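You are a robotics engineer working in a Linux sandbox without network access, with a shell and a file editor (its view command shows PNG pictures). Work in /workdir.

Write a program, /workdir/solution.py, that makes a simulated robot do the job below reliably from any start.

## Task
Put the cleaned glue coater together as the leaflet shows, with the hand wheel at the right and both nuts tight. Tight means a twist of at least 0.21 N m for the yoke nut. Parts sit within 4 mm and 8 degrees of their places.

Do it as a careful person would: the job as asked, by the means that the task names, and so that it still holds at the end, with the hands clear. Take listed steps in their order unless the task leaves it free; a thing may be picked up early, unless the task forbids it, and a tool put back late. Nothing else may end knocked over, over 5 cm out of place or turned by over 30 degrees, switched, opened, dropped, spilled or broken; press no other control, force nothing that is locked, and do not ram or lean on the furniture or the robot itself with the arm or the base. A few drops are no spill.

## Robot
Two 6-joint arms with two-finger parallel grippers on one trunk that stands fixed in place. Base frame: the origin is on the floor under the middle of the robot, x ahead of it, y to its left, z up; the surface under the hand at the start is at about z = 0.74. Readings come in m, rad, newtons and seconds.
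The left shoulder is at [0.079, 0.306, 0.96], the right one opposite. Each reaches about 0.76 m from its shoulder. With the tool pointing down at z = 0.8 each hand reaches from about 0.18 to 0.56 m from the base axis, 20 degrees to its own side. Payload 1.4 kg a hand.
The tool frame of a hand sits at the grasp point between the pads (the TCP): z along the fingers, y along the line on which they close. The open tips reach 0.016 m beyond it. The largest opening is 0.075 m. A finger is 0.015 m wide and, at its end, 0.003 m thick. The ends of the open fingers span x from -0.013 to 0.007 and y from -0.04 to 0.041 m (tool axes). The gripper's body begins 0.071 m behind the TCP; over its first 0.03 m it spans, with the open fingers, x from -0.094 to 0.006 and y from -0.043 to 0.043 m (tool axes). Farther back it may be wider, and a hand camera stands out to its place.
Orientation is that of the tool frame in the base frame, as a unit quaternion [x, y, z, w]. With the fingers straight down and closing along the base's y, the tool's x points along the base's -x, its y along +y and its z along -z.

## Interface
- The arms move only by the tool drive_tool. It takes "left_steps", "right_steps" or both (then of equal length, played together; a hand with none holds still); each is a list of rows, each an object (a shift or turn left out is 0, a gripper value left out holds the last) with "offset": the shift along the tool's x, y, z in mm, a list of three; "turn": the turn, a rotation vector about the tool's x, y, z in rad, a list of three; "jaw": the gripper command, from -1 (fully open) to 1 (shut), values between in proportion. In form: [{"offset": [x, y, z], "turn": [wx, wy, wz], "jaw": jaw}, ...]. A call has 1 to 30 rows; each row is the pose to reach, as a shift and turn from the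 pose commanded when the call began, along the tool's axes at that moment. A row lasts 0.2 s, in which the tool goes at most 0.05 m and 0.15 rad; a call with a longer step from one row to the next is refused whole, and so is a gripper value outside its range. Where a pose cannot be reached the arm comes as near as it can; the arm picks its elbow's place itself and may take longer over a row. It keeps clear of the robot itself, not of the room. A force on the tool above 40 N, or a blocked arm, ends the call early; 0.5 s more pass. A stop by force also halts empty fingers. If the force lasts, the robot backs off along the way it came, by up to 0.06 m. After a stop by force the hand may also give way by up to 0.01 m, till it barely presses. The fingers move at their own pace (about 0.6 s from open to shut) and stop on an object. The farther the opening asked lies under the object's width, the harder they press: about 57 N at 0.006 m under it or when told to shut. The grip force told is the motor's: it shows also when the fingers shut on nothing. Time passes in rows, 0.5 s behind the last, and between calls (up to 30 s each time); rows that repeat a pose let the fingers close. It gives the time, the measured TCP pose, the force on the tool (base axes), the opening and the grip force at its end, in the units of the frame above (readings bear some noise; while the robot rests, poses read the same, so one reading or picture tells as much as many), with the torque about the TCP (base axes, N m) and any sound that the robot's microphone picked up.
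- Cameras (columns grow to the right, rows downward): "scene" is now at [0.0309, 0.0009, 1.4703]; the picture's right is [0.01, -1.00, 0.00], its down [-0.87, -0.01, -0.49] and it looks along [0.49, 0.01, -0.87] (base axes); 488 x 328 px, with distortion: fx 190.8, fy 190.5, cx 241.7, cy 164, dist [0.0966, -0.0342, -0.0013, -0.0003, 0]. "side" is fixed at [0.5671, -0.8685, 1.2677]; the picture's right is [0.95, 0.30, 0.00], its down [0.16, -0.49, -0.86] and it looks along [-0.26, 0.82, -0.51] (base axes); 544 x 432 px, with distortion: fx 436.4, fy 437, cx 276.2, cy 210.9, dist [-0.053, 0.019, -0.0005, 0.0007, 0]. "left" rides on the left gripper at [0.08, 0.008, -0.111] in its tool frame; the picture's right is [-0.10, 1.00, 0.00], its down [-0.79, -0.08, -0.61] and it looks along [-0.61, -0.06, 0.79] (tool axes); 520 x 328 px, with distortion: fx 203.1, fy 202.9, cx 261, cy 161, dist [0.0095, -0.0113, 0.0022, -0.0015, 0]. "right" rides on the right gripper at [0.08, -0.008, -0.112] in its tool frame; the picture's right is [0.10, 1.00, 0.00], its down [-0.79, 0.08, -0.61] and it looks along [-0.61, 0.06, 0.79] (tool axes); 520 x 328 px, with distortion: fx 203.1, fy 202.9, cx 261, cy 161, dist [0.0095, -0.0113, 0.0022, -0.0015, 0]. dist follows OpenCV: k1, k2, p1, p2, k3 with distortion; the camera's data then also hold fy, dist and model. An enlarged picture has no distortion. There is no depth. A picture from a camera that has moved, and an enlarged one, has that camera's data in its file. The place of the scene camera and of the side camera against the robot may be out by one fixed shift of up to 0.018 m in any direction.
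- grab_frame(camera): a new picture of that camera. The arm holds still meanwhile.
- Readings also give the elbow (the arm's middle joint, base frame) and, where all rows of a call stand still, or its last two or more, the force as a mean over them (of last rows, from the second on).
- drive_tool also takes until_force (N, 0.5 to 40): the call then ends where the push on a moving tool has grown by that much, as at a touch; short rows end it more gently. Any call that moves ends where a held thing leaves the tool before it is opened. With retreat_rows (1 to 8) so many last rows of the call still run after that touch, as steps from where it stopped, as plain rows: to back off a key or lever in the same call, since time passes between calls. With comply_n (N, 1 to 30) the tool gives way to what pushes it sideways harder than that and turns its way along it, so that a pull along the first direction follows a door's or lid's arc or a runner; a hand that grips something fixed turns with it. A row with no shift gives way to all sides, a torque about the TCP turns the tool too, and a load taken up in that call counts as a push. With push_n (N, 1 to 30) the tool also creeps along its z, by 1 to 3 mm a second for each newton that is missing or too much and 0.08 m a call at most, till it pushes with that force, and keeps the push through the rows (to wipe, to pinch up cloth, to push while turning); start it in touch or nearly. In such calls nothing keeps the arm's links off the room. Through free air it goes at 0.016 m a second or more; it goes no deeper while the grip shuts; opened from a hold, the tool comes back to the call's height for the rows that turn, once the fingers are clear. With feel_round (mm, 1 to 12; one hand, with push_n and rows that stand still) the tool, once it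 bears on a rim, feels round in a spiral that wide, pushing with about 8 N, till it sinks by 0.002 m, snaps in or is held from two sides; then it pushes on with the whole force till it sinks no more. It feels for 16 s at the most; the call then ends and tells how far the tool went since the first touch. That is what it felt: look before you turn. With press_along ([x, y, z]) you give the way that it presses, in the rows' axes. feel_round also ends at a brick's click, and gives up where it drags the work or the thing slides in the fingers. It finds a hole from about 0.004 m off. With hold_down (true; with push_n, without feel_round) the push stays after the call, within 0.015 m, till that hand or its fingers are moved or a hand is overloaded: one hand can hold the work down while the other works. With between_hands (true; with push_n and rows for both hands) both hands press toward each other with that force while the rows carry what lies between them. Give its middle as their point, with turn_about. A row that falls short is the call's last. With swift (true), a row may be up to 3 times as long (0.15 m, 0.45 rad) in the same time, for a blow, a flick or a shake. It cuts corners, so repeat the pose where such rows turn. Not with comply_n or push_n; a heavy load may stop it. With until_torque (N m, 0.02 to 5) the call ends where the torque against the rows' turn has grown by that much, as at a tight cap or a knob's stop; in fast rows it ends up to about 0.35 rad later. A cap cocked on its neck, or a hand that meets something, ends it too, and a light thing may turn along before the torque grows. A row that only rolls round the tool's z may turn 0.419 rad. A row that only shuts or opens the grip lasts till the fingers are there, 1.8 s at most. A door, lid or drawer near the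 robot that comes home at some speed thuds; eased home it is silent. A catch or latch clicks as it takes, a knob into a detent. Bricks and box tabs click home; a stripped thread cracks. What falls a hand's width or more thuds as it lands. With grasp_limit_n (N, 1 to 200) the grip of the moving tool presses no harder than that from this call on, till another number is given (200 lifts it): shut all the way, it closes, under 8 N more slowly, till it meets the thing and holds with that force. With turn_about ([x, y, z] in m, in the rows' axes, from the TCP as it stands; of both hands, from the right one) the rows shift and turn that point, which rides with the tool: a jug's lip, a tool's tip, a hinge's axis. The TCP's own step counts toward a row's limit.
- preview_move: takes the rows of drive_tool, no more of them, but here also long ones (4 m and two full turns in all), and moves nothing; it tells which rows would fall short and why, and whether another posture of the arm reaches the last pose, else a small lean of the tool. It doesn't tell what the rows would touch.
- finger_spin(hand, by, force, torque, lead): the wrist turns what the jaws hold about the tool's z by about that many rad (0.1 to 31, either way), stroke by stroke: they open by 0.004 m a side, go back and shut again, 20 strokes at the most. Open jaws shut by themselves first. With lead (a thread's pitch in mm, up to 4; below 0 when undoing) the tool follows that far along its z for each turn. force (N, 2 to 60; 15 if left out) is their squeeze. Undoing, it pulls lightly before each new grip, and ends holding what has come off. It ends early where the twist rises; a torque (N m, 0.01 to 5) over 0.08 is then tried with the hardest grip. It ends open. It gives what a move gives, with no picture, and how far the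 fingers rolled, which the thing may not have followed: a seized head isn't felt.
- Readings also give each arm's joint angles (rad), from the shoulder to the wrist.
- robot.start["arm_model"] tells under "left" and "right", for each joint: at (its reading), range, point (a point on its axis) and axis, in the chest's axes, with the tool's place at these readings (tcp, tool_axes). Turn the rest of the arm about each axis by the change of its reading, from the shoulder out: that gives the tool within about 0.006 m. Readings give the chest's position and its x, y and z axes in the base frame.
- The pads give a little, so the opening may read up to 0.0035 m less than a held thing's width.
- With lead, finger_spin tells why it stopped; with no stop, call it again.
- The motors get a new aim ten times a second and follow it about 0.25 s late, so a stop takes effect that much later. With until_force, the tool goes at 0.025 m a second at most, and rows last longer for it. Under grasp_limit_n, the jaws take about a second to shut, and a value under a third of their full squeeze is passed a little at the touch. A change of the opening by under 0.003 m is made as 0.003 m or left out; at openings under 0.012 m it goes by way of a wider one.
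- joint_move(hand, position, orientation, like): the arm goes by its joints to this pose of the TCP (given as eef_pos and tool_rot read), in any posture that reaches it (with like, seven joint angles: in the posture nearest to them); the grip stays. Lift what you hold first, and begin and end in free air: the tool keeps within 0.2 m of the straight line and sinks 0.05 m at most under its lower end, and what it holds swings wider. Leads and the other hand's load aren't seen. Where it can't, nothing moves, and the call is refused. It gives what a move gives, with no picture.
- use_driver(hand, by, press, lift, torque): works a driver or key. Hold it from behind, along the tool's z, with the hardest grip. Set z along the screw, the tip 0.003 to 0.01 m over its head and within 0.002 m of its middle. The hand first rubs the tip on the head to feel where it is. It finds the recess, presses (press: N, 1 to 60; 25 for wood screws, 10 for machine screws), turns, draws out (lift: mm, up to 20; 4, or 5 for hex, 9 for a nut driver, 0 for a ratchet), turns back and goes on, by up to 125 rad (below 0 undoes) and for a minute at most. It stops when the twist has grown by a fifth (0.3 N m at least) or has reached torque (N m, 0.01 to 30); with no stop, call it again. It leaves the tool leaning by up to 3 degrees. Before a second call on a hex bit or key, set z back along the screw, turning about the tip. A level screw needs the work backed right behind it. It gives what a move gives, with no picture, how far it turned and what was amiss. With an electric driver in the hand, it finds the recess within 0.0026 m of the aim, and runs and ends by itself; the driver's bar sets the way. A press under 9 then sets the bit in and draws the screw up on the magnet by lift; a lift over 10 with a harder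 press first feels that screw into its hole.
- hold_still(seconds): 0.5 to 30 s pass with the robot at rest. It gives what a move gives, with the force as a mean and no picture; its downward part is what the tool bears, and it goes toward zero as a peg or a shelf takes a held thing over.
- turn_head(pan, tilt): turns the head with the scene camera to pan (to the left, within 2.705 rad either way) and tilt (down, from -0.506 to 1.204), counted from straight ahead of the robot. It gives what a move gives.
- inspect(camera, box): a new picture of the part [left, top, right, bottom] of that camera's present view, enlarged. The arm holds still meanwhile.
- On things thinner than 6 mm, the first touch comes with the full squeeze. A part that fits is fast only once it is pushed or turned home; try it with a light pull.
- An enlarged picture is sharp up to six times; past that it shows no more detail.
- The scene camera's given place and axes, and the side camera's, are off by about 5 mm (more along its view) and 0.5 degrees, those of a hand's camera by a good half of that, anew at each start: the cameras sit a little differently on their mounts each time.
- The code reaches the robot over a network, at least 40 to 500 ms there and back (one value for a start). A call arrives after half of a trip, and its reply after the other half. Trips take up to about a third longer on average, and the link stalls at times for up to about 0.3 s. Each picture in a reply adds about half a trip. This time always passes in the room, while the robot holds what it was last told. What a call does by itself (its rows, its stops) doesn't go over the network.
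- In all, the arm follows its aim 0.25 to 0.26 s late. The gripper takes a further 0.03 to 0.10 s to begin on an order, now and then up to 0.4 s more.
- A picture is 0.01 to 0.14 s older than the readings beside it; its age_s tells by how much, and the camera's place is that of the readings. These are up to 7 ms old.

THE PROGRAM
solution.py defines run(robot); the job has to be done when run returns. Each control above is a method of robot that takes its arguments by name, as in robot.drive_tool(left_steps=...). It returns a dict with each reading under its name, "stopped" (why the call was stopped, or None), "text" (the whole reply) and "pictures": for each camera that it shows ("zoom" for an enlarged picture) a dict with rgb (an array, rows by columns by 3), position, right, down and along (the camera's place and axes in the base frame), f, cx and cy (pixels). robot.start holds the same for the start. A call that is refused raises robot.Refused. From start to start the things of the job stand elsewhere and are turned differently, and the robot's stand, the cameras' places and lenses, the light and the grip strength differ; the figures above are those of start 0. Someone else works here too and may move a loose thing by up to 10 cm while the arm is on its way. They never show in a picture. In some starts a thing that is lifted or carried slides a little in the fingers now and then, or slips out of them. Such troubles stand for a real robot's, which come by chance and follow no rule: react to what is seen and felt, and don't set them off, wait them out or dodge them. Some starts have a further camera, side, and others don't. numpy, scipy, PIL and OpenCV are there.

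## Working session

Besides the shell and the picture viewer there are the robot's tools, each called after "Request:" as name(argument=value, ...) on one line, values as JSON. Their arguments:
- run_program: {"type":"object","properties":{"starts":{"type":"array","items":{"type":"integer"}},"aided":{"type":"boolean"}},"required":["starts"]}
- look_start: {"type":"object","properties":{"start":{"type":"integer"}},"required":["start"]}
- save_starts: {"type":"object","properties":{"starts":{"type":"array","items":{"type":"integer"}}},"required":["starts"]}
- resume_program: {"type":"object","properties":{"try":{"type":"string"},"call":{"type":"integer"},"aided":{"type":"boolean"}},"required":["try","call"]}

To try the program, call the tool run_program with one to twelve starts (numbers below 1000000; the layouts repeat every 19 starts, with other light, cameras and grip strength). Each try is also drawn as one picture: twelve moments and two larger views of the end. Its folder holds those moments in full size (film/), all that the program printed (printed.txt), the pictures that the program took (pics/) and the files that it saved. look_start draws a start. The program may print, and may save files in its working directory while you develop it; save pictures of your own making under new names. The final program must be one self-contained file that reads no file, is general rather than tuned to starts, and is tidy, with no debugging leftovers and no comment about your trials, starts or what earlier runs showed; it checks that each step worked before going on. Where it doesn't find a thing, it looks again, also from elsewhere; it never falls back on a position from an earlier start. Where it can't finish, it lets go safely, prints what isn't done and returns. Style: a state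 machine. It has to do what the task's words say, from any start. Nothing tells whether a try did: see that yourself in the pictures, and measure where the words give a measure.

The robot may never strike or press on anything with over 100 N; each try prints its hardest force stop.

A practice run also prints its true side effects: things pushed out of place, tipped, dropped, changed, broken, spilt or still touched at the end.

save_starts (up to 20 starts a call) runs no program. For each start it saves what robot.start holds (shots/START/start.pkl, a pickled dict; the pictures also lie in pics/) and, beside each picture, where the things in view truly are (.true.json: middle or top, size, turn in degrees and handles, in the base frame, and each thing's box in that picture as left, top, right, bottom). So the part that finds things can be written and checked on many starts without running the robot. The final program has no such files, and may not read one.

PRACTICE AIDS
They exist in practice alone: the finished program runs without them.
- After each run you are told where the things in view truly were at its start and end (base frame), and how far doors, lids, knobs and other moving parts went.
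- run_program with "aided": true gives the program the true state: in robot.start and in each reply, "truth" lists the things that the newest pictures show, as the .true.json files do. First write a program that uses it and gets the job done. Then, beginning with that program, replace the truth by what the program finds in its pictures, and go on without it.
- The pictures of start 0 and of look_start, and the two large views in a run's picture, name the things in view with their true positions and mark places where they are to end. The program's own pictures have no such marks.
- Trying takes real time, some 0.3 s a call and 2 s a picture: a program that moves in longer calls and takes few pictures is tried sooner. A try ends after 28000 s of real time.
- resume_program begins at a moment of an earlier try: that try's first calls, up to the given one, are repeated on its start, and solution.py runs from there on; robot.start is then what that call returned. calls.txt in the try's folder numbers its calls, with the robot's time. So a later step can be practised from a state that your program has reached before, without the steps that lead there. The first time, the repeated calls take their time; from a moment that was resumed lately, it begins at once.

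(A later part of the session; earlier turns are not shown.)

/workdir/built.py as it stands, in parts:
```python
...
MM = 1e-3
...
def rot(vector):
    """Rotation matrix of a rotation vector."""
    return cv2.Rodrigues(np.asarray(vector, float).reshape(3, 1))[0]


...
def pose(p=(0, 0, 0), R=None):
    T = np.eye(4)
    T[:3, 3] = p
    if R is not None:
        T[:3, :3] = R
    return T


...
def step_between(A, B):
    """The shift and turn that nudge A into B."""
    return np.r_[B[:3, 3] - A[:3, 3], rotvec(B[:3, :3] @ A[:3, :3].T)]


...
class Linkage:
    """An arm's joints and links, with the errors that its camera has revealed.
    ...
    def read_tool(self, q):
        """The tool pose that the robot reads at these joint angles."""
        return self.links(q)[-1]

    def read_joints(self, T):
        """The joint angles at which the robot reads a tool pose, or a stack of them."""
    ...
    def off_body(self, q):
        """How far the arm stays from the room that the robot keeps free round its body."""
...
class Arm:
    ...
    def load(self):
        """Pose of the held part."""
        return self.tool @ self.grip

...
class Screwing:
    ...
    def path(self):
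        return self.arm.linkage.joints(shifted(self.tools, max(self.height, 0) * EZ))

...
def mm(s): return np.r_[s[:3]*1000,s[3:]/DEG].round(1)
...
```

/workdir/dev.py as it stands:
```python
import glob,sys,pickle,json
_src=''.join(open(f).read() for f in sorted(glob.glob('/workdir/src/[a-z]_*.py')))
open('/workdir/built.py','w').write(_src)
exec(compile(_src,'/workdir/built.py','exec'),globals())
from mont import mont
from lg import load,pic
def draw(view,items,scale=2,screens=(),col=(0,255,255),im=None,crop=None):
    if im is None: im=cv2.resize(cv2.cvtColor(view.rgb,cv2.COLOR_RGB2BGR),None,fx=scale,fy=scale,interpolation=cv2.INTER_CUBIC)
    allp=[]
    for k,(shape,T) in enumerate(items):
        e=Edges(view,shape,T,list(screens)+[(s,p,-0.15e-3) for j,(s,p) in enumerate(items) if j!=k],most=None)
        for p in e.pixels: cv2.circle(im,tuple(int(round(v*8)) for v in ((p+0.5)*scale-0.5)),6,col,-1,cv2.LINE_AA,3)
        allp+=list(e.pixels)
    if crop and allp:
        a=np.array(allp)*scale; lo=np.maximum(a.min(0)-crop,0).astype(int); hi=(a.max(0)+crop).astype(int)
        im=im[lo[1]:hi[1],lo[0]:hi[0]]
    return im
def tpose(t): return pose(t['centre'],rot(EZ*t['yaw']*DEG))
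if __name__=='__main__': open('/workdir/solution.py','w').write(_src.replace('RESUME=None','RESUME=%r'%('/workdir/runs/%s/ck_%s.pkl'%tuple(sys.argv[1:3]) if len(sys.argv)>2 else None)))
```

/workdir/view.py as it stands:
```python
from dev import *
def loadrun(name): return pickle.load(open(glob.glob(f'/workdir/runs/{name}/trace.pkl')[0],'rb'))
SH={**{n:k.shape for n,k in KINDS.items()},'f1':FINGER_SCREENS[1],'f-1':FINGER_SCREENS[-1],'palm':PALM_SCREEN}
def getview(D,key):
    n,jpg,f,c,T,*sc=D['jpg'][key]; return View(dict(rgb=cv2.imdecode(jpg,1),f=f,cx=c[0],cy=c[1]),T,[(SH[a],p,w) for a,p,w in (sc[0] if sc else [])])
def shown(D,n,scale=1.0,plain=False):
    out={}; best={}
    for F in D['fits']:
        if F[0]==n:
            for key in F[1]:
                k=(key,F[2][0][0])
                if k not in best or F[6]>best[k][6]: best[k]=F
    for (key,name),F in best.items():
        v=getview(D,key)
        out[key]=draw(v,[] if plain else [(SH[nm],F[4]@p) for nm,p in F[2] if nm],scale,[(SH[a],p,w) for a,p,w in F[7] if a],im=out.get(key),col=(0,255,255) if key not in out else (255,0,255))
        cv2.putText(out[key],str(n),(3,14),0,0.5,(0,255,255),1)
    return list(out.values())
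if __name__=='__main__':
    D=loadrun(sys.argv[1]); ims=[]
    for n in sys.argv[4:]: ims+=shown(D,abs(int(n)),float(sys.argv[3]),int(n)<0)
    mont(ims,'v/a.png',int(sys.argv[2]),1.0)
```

View /workdir/v/a.png

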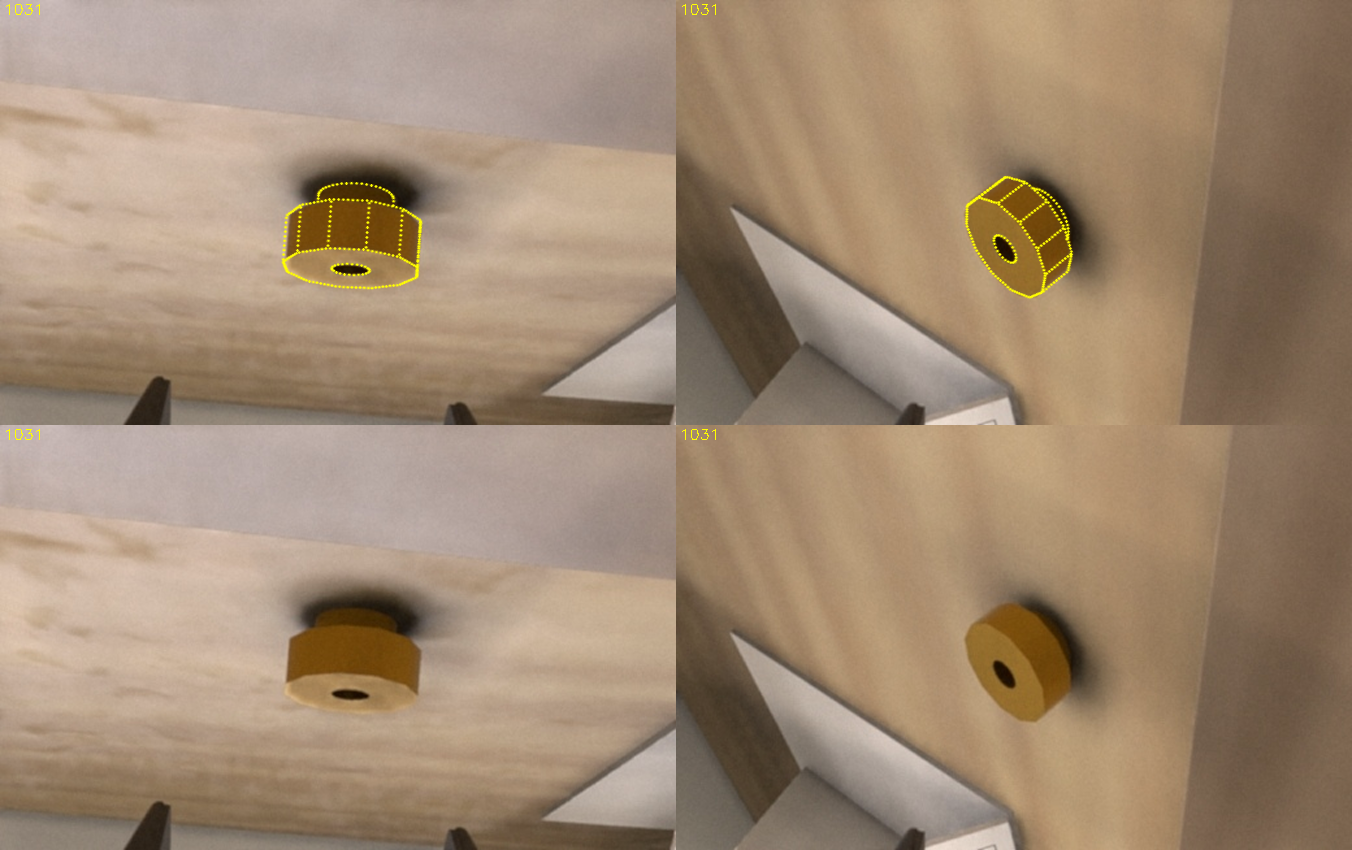

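```bash
cd /workdir && show(){ f=runs/031_start$1/notes.txt; n=$(grep -n "TROUBLE.*$2" $f | head -1 | cut -d: -f1); echo "== $1 $2"; head -$n $f | grep -v candidate | tail -$3 | cut -c1-160; }; show 31 "in the right arm" 9; show 33 "in the left arm" 9; show 9 "in the right arm" 12; show 33 "no free way" 6; show 6 "cannot reach" 12; show 24 "sit right" 7; show 29 "not where" 5; show 1 "not where" 14; show 3 "not where" 10
```

```text
== 31 in the right arm
772 STATE CHECK
775 frame 0.74 [-0.2  1.2 -0.1  0.2  0.  -0.6]
778 frame 0.74 [-1.6  3.9 -0.5  0.5 -0.3 -0.2]
778 CHECK nut 0.68 2009.81 [ -0.6   0.8   7.5   0.3   0.1 -13.2] 0.31
779    TRUE yoke nut [ 78.  22. 147.] -4.0 0
779 STATE CHOOSE
779 STATE SCREW
779 STROKES 0 21 0.45
781 TROUBLE something is in the right arm's way
== 33 in the left arm
938   turn 6 -0.09 0.39 [ 0.7 -0.3 -0.6 -0.1 -0.3  0.9]
939   turn 8 -0.1 0.39 [ 0.3 -0.8 -1.  -0.1 -0.3  0.8]
940   turn 10 -0.15 0.39 [ 0.  -0.8 -1.5  0.2  0.1  0.5]
941   turn 12 -0.06 0.39 [ 0.  -1.3 -1.7  0.1 -0.   0.8]
942   turn 14 -0.01 0.39 [-0.  -1.3 -1.9  0.2  0.1  0.9]
943   turn 16 0.09 0.39 [ 0.2 -1.5 -1.4  0.4  0.   1.2]
946 frame 0.75 [ 0.1  0.2  0.   0.  -0.   0.1]
946 nut 0.72 -0.01
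948 TROUBLE something is in the left arm's way
== 9 in the right arm
623 STATE CHECK
627 frame 0.71 [ 1.1  1.   1.5 -0.4 -0.3 -0.1]
631 frame 0.77 [ 0.4  0.8  0.1  0.3 -0.1  0.2]
631 CHECK yoke 0.75 2470.76 [-0.7  0.5  0.1  0.1 -0.3  0.1] 0.26
632    TRUE yoke [ -0.   1. 128.] 0.0 0
632 STATE CHOOSE
632 PLAN nut 1 right 29.4 -3.76 40.21 39.81
632 STATE TAKE
636 take nut 0.53 [ 1.8 -1.3  1.7 -0.1 -0.7  1. ]
638   settled [-0.3 -0.9  0.2  0.1 -0.1 -0.1]
639   gap 26.7 29.4
641 TROUBLE something is in the right arm's way
== 33 no free way
81 set down [ 6.9  2.9 14.5  0.1 -0.5 -0.6]
84 STATE CHOOSE
84 STATE MAKE_ROOM
84 STATE PULL
84 PULL [0.545 0.074 0.74 ] [0.435 0.054 0.74 ] ('left', np.float64(0.012), array([-0.078, -0.023,  0.044]))
84 TROUBLE the left arm finds no free way
== 6 cannot reach
212 found lower bearing 0.82 [ 0.511 -0.18   0.757]
212 STATE CHOOSE
212 PLAN lower bearing 1 right 20.0 -3.38 34.9 34.89
212 STATE TAKE
214 take lower bearing 0.83 [ 0.2 -0.8 -1.2  0.1 -0.1  0.6]
216   settled [ 0.6  0.3  0.   0.   0.1 -0.1]
217   gap 19.7 20.0
219 grip 0.86 1029.09 [ 1.7  0.2 -0.1 -0.1  4.7 -0. ]
219 STATE FIT
221 grip 0.81 913.8 [ 0.2 -0.1 -0.3 -0.4  0.2 -0.2]
222 frame 0.64 [ 1.5  0.5  0.7  0.2  0.1 -0.2]
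222 TROUBLE the right arm cannot reach where it should go
== 24 sit right
173 STATE CHOOSE
173 PLAN lower bearing 2 right 32.0 -9.61 20.63 20.0
173 STATE TAKE
175 take lower bearing 0.78 [-0.1  3.4  0.7  0.8  1.1  0.3]
179   settled [-1.2  1.3 -1.3  0.1  0.1  0.1]
180   gap 0.0 32.0
183 TROUBLE the lower bearing does not sit right in the fingers
== 29 not where
383 PLAN upper bearing 1 right 20.0 -3.67 10.28 10.17
383 STATE TAKE
387 recognise upper bearing 0.0 0.47 [ 25.9 -52.5  -2.5 -75.5  49.1   4. ]
387 take upper bearing 0.0 [  1.8 -13.6   7.   -4.   -1.4  -1.9]
387 TROUBLE the upper bearing is not where it was
== 1 not where
801 frame 0.75 [ 0.4  0.1 -0.2  0.1 -0.1 -0.1]
801   depth [-1.029 -1.533 -5.235] [ 0.1  0.6 -0. ]
802   down 0.0 [-0.18  -1.05   3.241]
806 STATE CHECK
809 frame 0.6 [ 0.8  2.2  1.4 -0.2 -0.3  0. ]
812 frame 0.63 [-0.7 -0.5  0.8 -0.2 -0.3 -0.1]
812 CHECK yoke 0.64 2753.2 [-1.5 -0.6  0.8  0.6 -0.3 -0.2] 0.51
813    TRUE yoke [ -1.   0. 128.] 0.0 0
813 STATE CHOOSE
813 PLAN nut 1 right 29.4 -1.96 15.01 14.75
813 STATE TAKE
818 recognise nut 0.04 2.12 [ 71.6  13.4  -2.6 -63.1 -64.2  -0.7]
818 take nut 0.02 [ 0.6 11.4  7.4  3.5 -1.2  1.5]
818 TROUBLE the nut is not where it was
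== 3 not where
707 RAKE [-59.572  -7.156   0.   ] 57.5 [ 0.192  1.311  0.96  -0.063  2.095  1.583]
709 recognise nut 0.7 501.32 [ 0.2  1.7 -1.9  0.   0.5  1.3]
712   over [-0.5  0.2  4.6  0.1  0.1  0.1]
713   touch [-0.6 -0.3 -1.8  0.   0.  -0. ]
714   dragged [-60.5  -9.5  -4.5  -0.1   0.8  -0.3]
716    TRUE yoke nut [0.683, -0.231, 0.751] 22
716    TRUE yoke nut [0.759, -0.305, 0.748] 0
716 STATE INSPECT
721 recognise nut 0.23 226.68 [-33.9  -8.1   2.   41.7   2.5  -2.3]
721 TROUBLE the nut is not where it was
```

```bash
cd /workdir && cat jl.py; for s in 1 3 9 35 24 33; do echo == $s; grep -A9 " RAKE " runs/031_start$s/notes.txt | grep -E "RAKE |TRUE|recognise|dragged" | cut -c1-120; done; python3 jl.py 031_start31 778 781; python3 jl.py 031_start33 943 948;  python3 jl.py 031_start9 638 641; grep -v candidate runs/031_start33/notes.txt | awk '$1>=60 && $1<=125' | cut -c1-150
```

```text
import pickle,sys,numpy as np
np.set_printoptions(precision=0,suppress=True,linewidth=200,floatmode='fixed')
d=pickle.load(open(f'/workdir/runs/{sys.argv[1]}/trace.pkl','rb'))
f=lambda v:' '.join('%4.0f'%x for x in v*1000)
last=None
for n,hand,q0,path,aim,q,lag,held,y,free,push in d['follow']:
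    if int(sys.argv[2])<=n<=int(sys.argv[3]):
        if last is None: print('lag',f(lag[0]),'|',f(lag[1]),' q',np.round(q,2).tolist())
        last=1
        print(n,'F' if free else 'P',len(path),'want',f(path[-1]-q0),'| miss',f(q-path[-1]),'| aim-q',f(aim-q-y))
== 1
1012 RAKE [-59.32   -9.004   0.   ] 65.0 [ 0.165  1.414  0.877 -0.331  1.354 -1.333]
1015 recognise nut 0.7 491.24 [-0.9  4.8 -1.5  1.   0.5 -4.3]
1019   dragged [-60.6  -8.1  -2.8   0.    0.4   0.2]
1021    TRUE yoke nut [0.717, -0.195, 0.748] 0
1021    TRUE yoke nut [0.411, 0.003, 0.879] 0
1025 recognise nut 0.64 745.29 [-33.   -9.3   0.5  -0.2   0.4  -3.2]
== 3
707 RAKE [-59.572  -7.156   0.   ] 57.5 [ 0.192  1.311  0.96  -0.063  2.095  1.583]
709 recognise nut 0.7 501.32 [ 0.2  1.7 -1.9  0.   0.5  1.3]
714   dragged [-60.5  -9.5  -4.5  -0.1   0.8  -0.3]
716    TRUE yoke nut [0.683, -0.231, 0.751] 22
716    TRUE yoke nut [0.759, -0.305, 0.748] 0
721 recognise nut 0.23 226.68 [-33.9  -8.1   2.   41.7   2.5  -2.3]
864 RAKE [-59.999   0.358   0.   ] 55.0 [-0.01   1.334  0.94  -0.092  1.813  1.555]
867 recognise nut 0.66 497.6 [-1.4  1.3  2.2 -0.5  0.3 -3.8]
871   dragged [-61.3   0.7  -3.9  -0.    0.3  -0. ]
873    TRUE yoke nut [0.409, -0.021, 0.879] 0
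873    TRUE yoke nut [0.692, -0.304, 0.748] 0
877 recognise nut 0.59 698.32 [-36.2  -0.4  -2.   -0.4   0.6  -4.5]
== 9
811 RAKE [-59.775   5.193   0.   ] 55.0 [-0.119  1.335  0.949 -0.078  1.744  1.656]
813 recognise nut 0.75 520.66 [-1.1 -1.3  1.4 -0.1 -0.1 -2.9]
819   dragged [-69.4   7.1 -17.5   0.2   2.9   0.2]
821    TRUE yoke nut [0.376, 0.098, 0.879] 0
821    TRUE yoke nut [0.763, -0.362, 0.748] 0
825 recognise nut 0.47 427.62 [37.9 -1.4 -2.8  0.2 -0.2  0.6]
825 RAKE [-59.779   5.146   0.   ] 60.0 [-0.114  1.364  0.941 -0.188  1.759  1.467]
828 recognise nut 0.59 407.43 [-0.9  1.7  0.9  0.1  0.2 -4.9]
834   dragged [-68.7   3.1 -16.4  -0.1   2.8   0. ]
836    TRUE yoke nut [0.376, 0.098, 0.879] 0
836    TRUE yoke nut [0.737, -0.363, 0.754] 90
840 recognise nut 0.44 469.46 [  4.9  -4.    7.9  22.3 -87.   -2.5]
== 35
875 RAKE [-51.931  -2.67    0.   ] 62.5 [ 0.041  1.528  0.606 -0.062  1.792  1.297]
878 recognise nut 0.68 525.4 [-0.1  1.   1.5 -0.4  0.3  4.4]
884   dragged [-52.   -2.   -3.5   0.1  -0.4   0.1]
886    TRUE yoke nut [0.458, -0.051, 0.879] 0
886    TRUE yoke nut [0.747, -0.267, 0.748] 0
890 recognise nut 0.52 623.22 [-21.   -0.6   2.3   1.    0.9  -2.8]
== 24
864 RAKE [-59.372  -8.656   0.   ] 65.0 [ 0.118  1.428  0.864 -0.215  1.798  1.335]
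866 recognise nut 0.65 480.15 [ 2.   2.2 -2.6  0.4 -0.1  3.9]
870   dragged [-59.9  -9.5  -4.4  -0.1  -0.   -0.1]
872    TRUE yoke nut [0.427, 0.134, 0.879] 0
872    TRUE yoke nut [0.721, -0.212, 0.754] 84
876 recognise nut 0.55 560.0 [-10.6  -1.1   7.5  26.6 -86.9   0.6]
== 33
lag   -7  -26  -19   -7  -14   -9 |    7   22    9   14   15    9  q [0.64, 0.94, 0.62, 1.41, 1.62, -0.07]
781 P 1 want   -0    0    0   -0   -0   -0 | miss    0   -5   25  -11    2    0 | aim-q    0  -23  -11    1   -1    0
lag   -7  -15  -25   -9   -9   -8 |    9   27    6   16   17   14  q [0.6, 0.86, 0.93, 1.2, 1.99, 0.94]
948 P 1 want    0   -0    0    0   -0    0 | miss   -0    0   -3    7    0   -3 | aim-q    1    6   -6   -4    4    5
lag  -10  -14  -10  -16   -7  -11 |    6   24   14    9    9   10  q [0.01, 1.16, 0.97, 0.33, 1.55, -0.06]
641 P 1 want   -0    0   -0    0   -0   -0 | miss    0    0    4   -2    0    0 | aim-q   -2    4   -2   -2    1   -1
61 calibrate left 4 0.74 [ 0.5 -1.   1.1  0.1 -0.2 -0.2]
64 calibrate left 5 0.74 [ 0.3  0.5 -0.6  0.2 -0.3 -0. ]
67 calibrate left 6 0.78 [ 1.   1.2 -0.8  0.1  0.1  0.2]
70 follow frame 0.69 [-0.  0. -0.  0. -0.  0.]
70 STATE MAKE_ROOM
70 STATE TAKE
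72 take feed table 0.68 [ 0.9  0.5 -2.  -1.3  0.8  0. ]
74   settled [-0.3  0.5 -0.3  0.2 -0.1  0.1]
75   gap 39.6 39.6
77 grip 0.81 1408.29 [ 0.7  0.4 -0.8  1.1 -0.3  0.4]
77 STATE SET_DOWN
80 grip 0.67 1416.66 [ -6.2   0.9  -7.8  -1.7 -20.   -1.3]
81 set down [ 6.9  2.9 14.5  0.1 -0.5 -0.6]
84 STATE CHOOSE
84 STATE MAKE_ROOM
84 STATE PULL
84 PULL [0.545 0.074 0.74 ] [0.435 0.054 0.74 ] ('left', np.float64(0.012), array([-0.078, -0.023,  0.044]))
84 TROUBLE the left arm finds no free way
85    TRUE [0.546 0.066 0.74 ] -16.0 0 believed [0.545 0.074 0.74 ] -16.23
85 STATE RECOVER
87 STATE CHOOSE
87 STATE SEARCH
104 follow frame 0.69 [ 0.  0.  0.  0. -0.  0.]
104 forget feed table 0.0 [0.367 0.643 0.757]
104 found feed table 0.91 [0.35  0.652 0.757]
104 STATE CHOOSE
104 STATE MAKE_ROOM
104 STATE PULL
104 PULL [0.545 0.074 0.74 ] [0.435 0.054 0.74 ] ('left', np.float64(0.012), array([-0.078, -0.023,  0.044]))
107 take frame 0.77 [ 0.3  3.  -0.6  0.3  0.2  0.3]
111   settled [-1.   0.8 -1.4  0.2  0.3 -0.1]
112   gap 11.9 12.0
113   pull 8.09 [109.5  21.8   2.8  -0.9  -1.5  -0.4]
114   pull 10.22 [108.9  20.8   2.7  -1.   -1.5  -0.5]
115   pull 12.25 [107.6  19.8   2.2  -1.1  -1.2  -0.6]
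116   pull 14.39 [107.   19.    1.8  -1.2  -1.   -0.7]
117   pull 15.91 [102.3  17.4   1.7  -0.9  -0.7  -0.7]
118   pull 16.39 [90.9 14.   2.5 -1.   0.4 -0. ]
119   pull 16.58 [77.3 12.   2.6 -0.7  0.3  0. ]
120   pull 16.76 [63.7  9.6  2.5 -0.5  0.3  0.1]
121   pull 17.14 [51.3  8.2  2.5 -0.3  0.3  0. ]
122   pull 17.33 [38.   4.4  2.8 -0.7  0.4  0.2]
123   pull 17.52 [24.4  2.9  2.6 -0.4  0.4  0.3]
124   pull 17.57 [10.   0.   3.2 -0.4  0.3  0.2]
125   pull 17.41 [-1.1 -0.   3.1 -0.2  0.4  0.5]
```

```bash
cd /workdir && cat > cl.py <<'E'
import pickle,sys,numpy as np
np.set_printoptions(precision=3,suppress=True,linewidth=200)
d=pickle.load(open(f'/workdir/runs/{sys.argv[1]}/trace.pkl','rb'))
for n in range(int(sys.argv[2]),int(sys.argv[3])+1):
    name,kw,r=d['trace'][n-1]; h='left' if 'left_steps' in kw or kw.get('hand')=='left' or kw.get('camera')=='left' else 'right'
    rows=kw.get(h+'_steps'); 
    if name in('drive_tool','joint_move'): print(n,name,h,rows and len(rows),rows and np.round(rows[-1]['offset'],1),rows and np.round(rows[-1]['turn'],3),rows and round(rows[-1]['jaw'],2),'q',np.delete(r[h+'_joint angles'],2),'pos',np.array(r[h+'_eef_pos']),'F',np.array(r[h+'_force']),'gap',r[h+'_finger_gap'],r['stopped'] or '')
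    else: print(n,name)
E
python3 cl.py 031_start31 774 784; python3 cl.py 031_start33 943 950; python3 cl.py 031_start9 637 643
```

```text
774 inspect
775 inspect
776 drive_tool right 28 [-11.5  43.2  25.6] [ 0.6  -0.23  1.9 ] -0.02 q [0.874 0.405 1.494 1.047 2.211 1.854] pos [ 0.388 -0.01   0.954] F [ 0.6 -0.1  0.6] gap 0.0384 
777 inspect
778 inspect
779 grab_frame
780 drive_tool right 25 [-30.3  17.4  38.5] [-0.277  0.637 -1.673] -0.23 q [ 0.637  0.939  0.593  1.408  1.609 -0.075] pos [ 0.452 -0.022  0.941] F [-4.  -2.2 -1.8] gap 0.0456 
781 drive_tool right 2 [ 4.1 -1.1 -4.9] [0.028 0.006 0.002] -0.23 q [ 0.641  0.948  0.595  1.421  1.623 -0.075] pos [ 0.45  -0.025  0.936] F [1.7 1.2 0. ] gap 0.0456 
782 drive_tool right 2 [-30.   -1.9  -4.8] [ 0.004 -0.139  0.009] -0.23 q [ 0.639  0.941  0.62   1.41   1.625 -0.075] pos [ 0.449 -0.026  0.934] F [2.5 1.1 0. ] gap 0.0456 
783 drive_tool right 28 [ 498.5 -233.7 -180.5] [ 0.561 -0.187  1.672] -0.23 q [-1.051 -0.262  1.841  1.059  1.564  0.   ] pos [ 0.197 -0.538  1.041] F [ 1.6 -1.   1.6] gap 0.0456 
784 inspect
943 drive_tool left 3 [-0.4  1.7  0.8] [ 0.128 -0.014  0.225] 1.0 q [ 0.415  0.888  0.908  1.073  1.073 -1.171] pos [0.523 0.048 0.895] F [-2.9  0.3  0.9] gap 0.0271 
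944 drive_tool left 3 [0. 0. 0.] [0. 0. 0.] -0.23 q [ 0.414  0.897  0.897  1.098  1.072 -1.194] pos [0.52  0.05  0.893] F [-1.6  0.5  0.4] gap 0.0462 
945 inspect
946 inspect
947 drive_tool left 19 [-15.  -11.1   4.5] [-1.066  0.084 -1.813] -0.23 q [0.607 0.862 0.932 1.192 1.995 0.944] pos [0.478 0.054 0.894] F [-8.2  4.1  2.5] gap 0.0455 
948 drive_tool left 2 [-8.9 -0.6  3.8] [ 0.011 -0.013 -0.024] -0.23 q [0.604 0.862 0.934 1.192 1.995 0.948] pos [0.479 0.055 0.894] F [-9.9  4.1  2.1] gap 0.0455 
949 drive_tool left 3 [ 23.   27.8 -18.5] [-0.078  0.092  0.105] -0.23 q [0.606 0.862 0.93  1.199 1.993 0.944] pos [0.477 0.054 0.895] F [ 0.6 -1.8  2.5] gap 0.0459 
950 drive_tool left 6 [  3.6  -1.5 -31.9] [-0.02   0.001  0.007] -0.23 q [0.639 0.859 0.812 1.333 2.    0.986] pos [0.466 0.043 0.926] F [-2.4  2.2 -0.2] gap 0.0462 
637 drive_tool right 12 [  7.  -16.6  52.7] [0.016 0.015 0.002] -0.26 q [ 0.002  1.189  0.972  0.276  1.55  -0.056] pos [ 0.684 -0.297  0.76 ] F [-4.4  0.3  0.5] gap 0.0479 
638 drive_tool right 2 [ 5.1 11.7  4.2] [-0.011 -0.003 -0.004] -0.26 q [ 0.009  1.189  0.983  0.265  1.55  -0.056] pos [ 0.683 -0.293  0.758] F [-0.1  0.2  1.3] gap 0.0479 
639 drive_tool right 3 [ 0. -0.  0.] [0. 0. 0.] 1.0 q [ 0.009  1.189  0.984  0.262  1.55  -0.056] pos [ 0.684 -0.293  0.758] F [0.  0.  1.7] gap 0.0267 
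640 drive_tool right 5 [-47.7  -7.3 -41. ] [ 0.007 -0.051  0.007] 1.0 q [ 0.003  1.161  0.962  0.335  1.548 -0.056] pos [ 0.68  -0.296  0.774] F [ 0.1  0.1 -1.4] gap 0.0267 
641 drive_tool right 2 [8.  0.4 2.7] [-0.001  0.012  0.   ] 1.0 q [ 0.005  1.159  0.965  0.335  1.548 -0.056] pos [ 0.679 -0.295  0.774] F [ 4.4  0.3 -2.5] gap 0.0267 
642 drive_tool right 2 [17.9 -0.  13.7] [-0.001  0.033  0.002] 1.0 q [ 0.003  1.161  0.969  0.333  1.548 -0.056] pos [ 0.678 -0.296  0.772] F [0.8 1.  0.1] gap 0.0267 
643 drive_tool right 4 [-20.1  -0.7 -19.5] [ 0.001 -0.016 -0.   ] 1.0 q [ 0.003  1.159  0.949  0.375  1.548 -0.056] pos [ 0.675 -0.296  0.774] F [ 0.1  0.3 -1.1] gap 0.0267 
```

```bash
cd /workdir && python3 cl.py 031_start33 905 936 | grep -E "left (1[0-9]|2[0-9]) "; python3 - <<'E'
import pickle
for run,ns in (('33',(947,948)),('31',(780,781)),('9',(640,641))):
    d=pickle.load(open(f'/workdir/runs/031_start{run}/trace.pkl','rb'))
    for n in ns: print(run,n,[l[:150] for l in d['trace'][n-1][2]['text'].split('\n') if not l.startswith(('truth','left','right','chest','head'))][:6])
E
cat > /tmp/t5.py <<'E'
import sys; sys.path.insert(0,'/workdir')
from view import *
for run,hand,ns in (('33','left',(947,948)),('31','right',(780,781)),('9','right',(640,641))):
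    D=loadrun('031_start'+run); L=Linkage(hand)
    last=[f for f in D['follow'] if f[0]<ns[0] and f[1]==hand][-1]
    T=L.read_tool(last[4]); print('from',last[0],last[4],last[5])
    for n in range(last[0]+1,ns[-1]+1):
        name,kw,r=D['trace'][n-1]
        if name=='drive_tool' and n>=ns[0]:
            row=kw[hand+'_steps'][-1]; T=T@pose(np.array(row['offset'])*MM,rot(row['turn'])); q=np.delete(r[hand+'_joint angles'],2)
            print(n,'aim',L.read_joints(T),'got',q,'miss',mm(step_between(T,L.read_tool(q))),L.off_body(q[None]))
E
OMP_NUM_THREADS=1 python3 /tmp/t5.py
```

```text
906 drive_tool left 19 [-14.6 -11.7   5.5] [-1.064  0.085 -1.813] -0.23 q [0.599 0.876 0.916 1.068 2.007 0.972] pos [0.508 0.039 0.896] F [-2.9  2.6 -1. ] gap 0.0455 
908 drive_tool left 18 [-13.5   7.7  12.3] [ 1.065 -0.082  1.813] 1.0 q [ 0.415  0.89   0.897  1.084  1.073 -1.173] pos [0.523 0.048 0.897] F [-2.7  0.4  0.8] gap 0.0271 
912 drive_tool left 19 [-15.4 -11.3   4.6] [-1.067  0.08  -1.812] -0.23 q [0.599 0.876 0.92  1.065 2.009 0.97 ] pos [0.509 0.039 0.896] F [-2.6  2.  -0.5] gap 0.0462 
914 drive_tool left 13 [-10.    9.7   9.2] [ 0.734 -0.045  1.255] 1.0 q [ 0.461  0.684  1.285  0.648  1.323 -0.475] pos [0.518 0.049 0.897] F [-2.1  0.9  0.6] gap 0.0287 
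921 drive_tool left 19 [-15.2 -11.    4.6] [-1.064  0.085 -1.811] -0.23 q [0.599 0.871 0.927 1.061 2.012 0.967] pos [0.509 0.04  0.896] F [-3.6  3.  -0.8] gap 0.0455 
934 drive_tool left 19 [-15.5 -11.3   5.2] [-1.065  0.081 -1.814] -0.23 q [0.6   0.88  0.916 1.066 2.007 0.974] pos [0.509 0.038 0.894] F [-2.9  1.3  0.2] gap 0.0465 
33 947 ['clock: 2028.3']
33 948 ['clock: 2029.4']
31 780 ['clock: 1588.0']
31 781 ['clock: 1589.2']
9 640 ['clock: 1302.8']
9 641 ['clock: 1304.0']
from 942 [ 0.405  0.922  0.879  1.11   1.058 -1.205] [ 0.417  0.887  0.908  1.073  1.074 -1.17 ]
947 aim [0.605 0.9   0.899 1.076 2.025 0.983] got [0.607 0.862 0.932 1.192 1.995 0.944] miss [-30.8  15.2   5.5   3.1   6.7  -2.5] [0.182]
948 aim [0.59  0.9   0.899 1.051 2.025 0.983] got [0.604 0.862 0.934 1.192 1.995 0.948] miss [-39.4  13.    3.9   3.8   7.9  -3. ] [0.183]
from 775 [0.878 0.423 1.504 1.059 2.222 1.86 ] [0.872 0.404 1.494 1.047 2.21  1.853]
780 aim [ 0.633  0.961  0.581  1.532  1.6   -0.083] got [ 0.637  0.939  0.593  1.408  1.609 -0.075] miss [22.7 17.3  5.7  4.2 -6.5 -0.3] [0.208]
781 aim [ 0.64   0.937  0.609  1.532  1.629 -0.074] got [ 0.641  0.948  0.595  1.421  1.623 -0.075] miss [22.7 18.4 -3.4  4.2 -5.   0.1] [0.206]
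from 637 [ 0.013  1.214  0.989  0.251  1.552 -0.057] [ 0.007  1.188  0.983  0.265  1.549 -0.055]
640 aim [ 0.004  1.115  0.954  0.334  1.551 -0.056] got [ 0.003  1.161  0.962  0.335  1.548 -0.056] miss [-10.3  -0.5 -30.7   0.1   3.1   0. ] [0.2]
641 aim [ 0.004  1.115  0.978  0.322  1.551 -0.056] got [ 0.005  1.159  0.965  0.335  1.548 -0.056] miss [ -6.7   0.7 -23.2   0.1   2.5   0.1] [0.2]
```

```bash
cd /workdir && cat runs/03[01]_*/notes.txt | grep TEXT | cut -d' ' -f3- | sed 's/[0-9.]\+/N/g' | sort | uniq -c | sort -rn | head; for d in runs/031_*; do echo -n "$d: "; awk '/STATE SCREW/{s=""; on=1} on&&/  turn/{t[++n]=$3":"$4} on&&/ nut [01]/{h=$4} on&&/STATE (CHOOSE|RECOVER)/{printf "[%s %s %s h=%s] ",t[n-2],t[n-1],t[n],h; on=0; n=0; delete t}' $d/notes.txt; echo; done
```

```text
      5 heard: thud
      1 right hand out of reach, approached as far as the arm can: row N (row N: the arm would meet the robot's body; short by N m and N rad)
      1 right hand out of reach, approached as far as the arm can: row N (row N: the arm can't take that pose from this posture; short by N m and N rad)
runs/031_start1: [8:-0.02 10:0.14 12:0.51 h=0.13] [10:0.04 12:0.32 13:0.52 h=0.24] [  2:0.83 h=0.55] 
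runs/031_start24: [10:0.01 12:0.28 13:0.46 h=-0.15] [6:0.19 7:0.29 8:0.51 h=-0.27] [  2:0.87 h=-0.93] 
runs/031_start29: [12:-0.04 14:0.36 15:0.49 h=0.22] [10:0.18 11:0.35 12:0.54 h=-0.29] [  2:0.97 h=0.16] 
runs/031_start3: [11:0.18 12:0.32 13:0.54 h=0.76] [10:0.1 12:0.37 13:0.55 h=0.72] [  2:0.74 h=0.16] 
runs/031_start31: [   h=] [14:0.09 16:0.38 17:0.61 h=0.46] [10:0.07 12:0.36 13:0.54 h=0.18] [  2:0.67 h=0.27] 
runs/031_start33: [13:0.04 15:0.38 16:0.53 h=0.11] [12:-0.06 14:-0.01 16:0.09 h=-0.01] [4:0.26 5:0.19 6:0.59 h=0.41] [   h=1.31] [4:0.44 5:-0.08 7:0.2 h=0.4] [2:0.33 3:-0.09 5:0.95 h=0.18] 
runs/031_start34: [12:0.08 14:0.09 16:0.48 h=0.35] [4:0.11 6:0.28 7:0.57 h=0.33] [  2:0.59 h=0.77] 
runs/031_start35: [2:0.11 4:0.38 5:0.6 h=-0.4] [4:0.05 6:0.39 7:0.59 h=0.57] [  2:0.91 h=0.13] 
runs/031_start36: [20:-0.03 20:-0.01 20:0.04 h=1.14] [2:0.28 3:0.14 5:1.13 h=0.1] 
runs/031_start6: [10:0.09 12:0.43 13:0.65 h=0.29] [2:-0.12 4:0.44 5:0.57 h=-0.33] [  2:0.85 h=-0.09] 
runs/031_start9: [12:0.15 13:0.33 14:0.51 h=0.4] [10:0.19 11:0.33 12:0.56 h=0.17] [  2:0.91 h=-0.34] 
```

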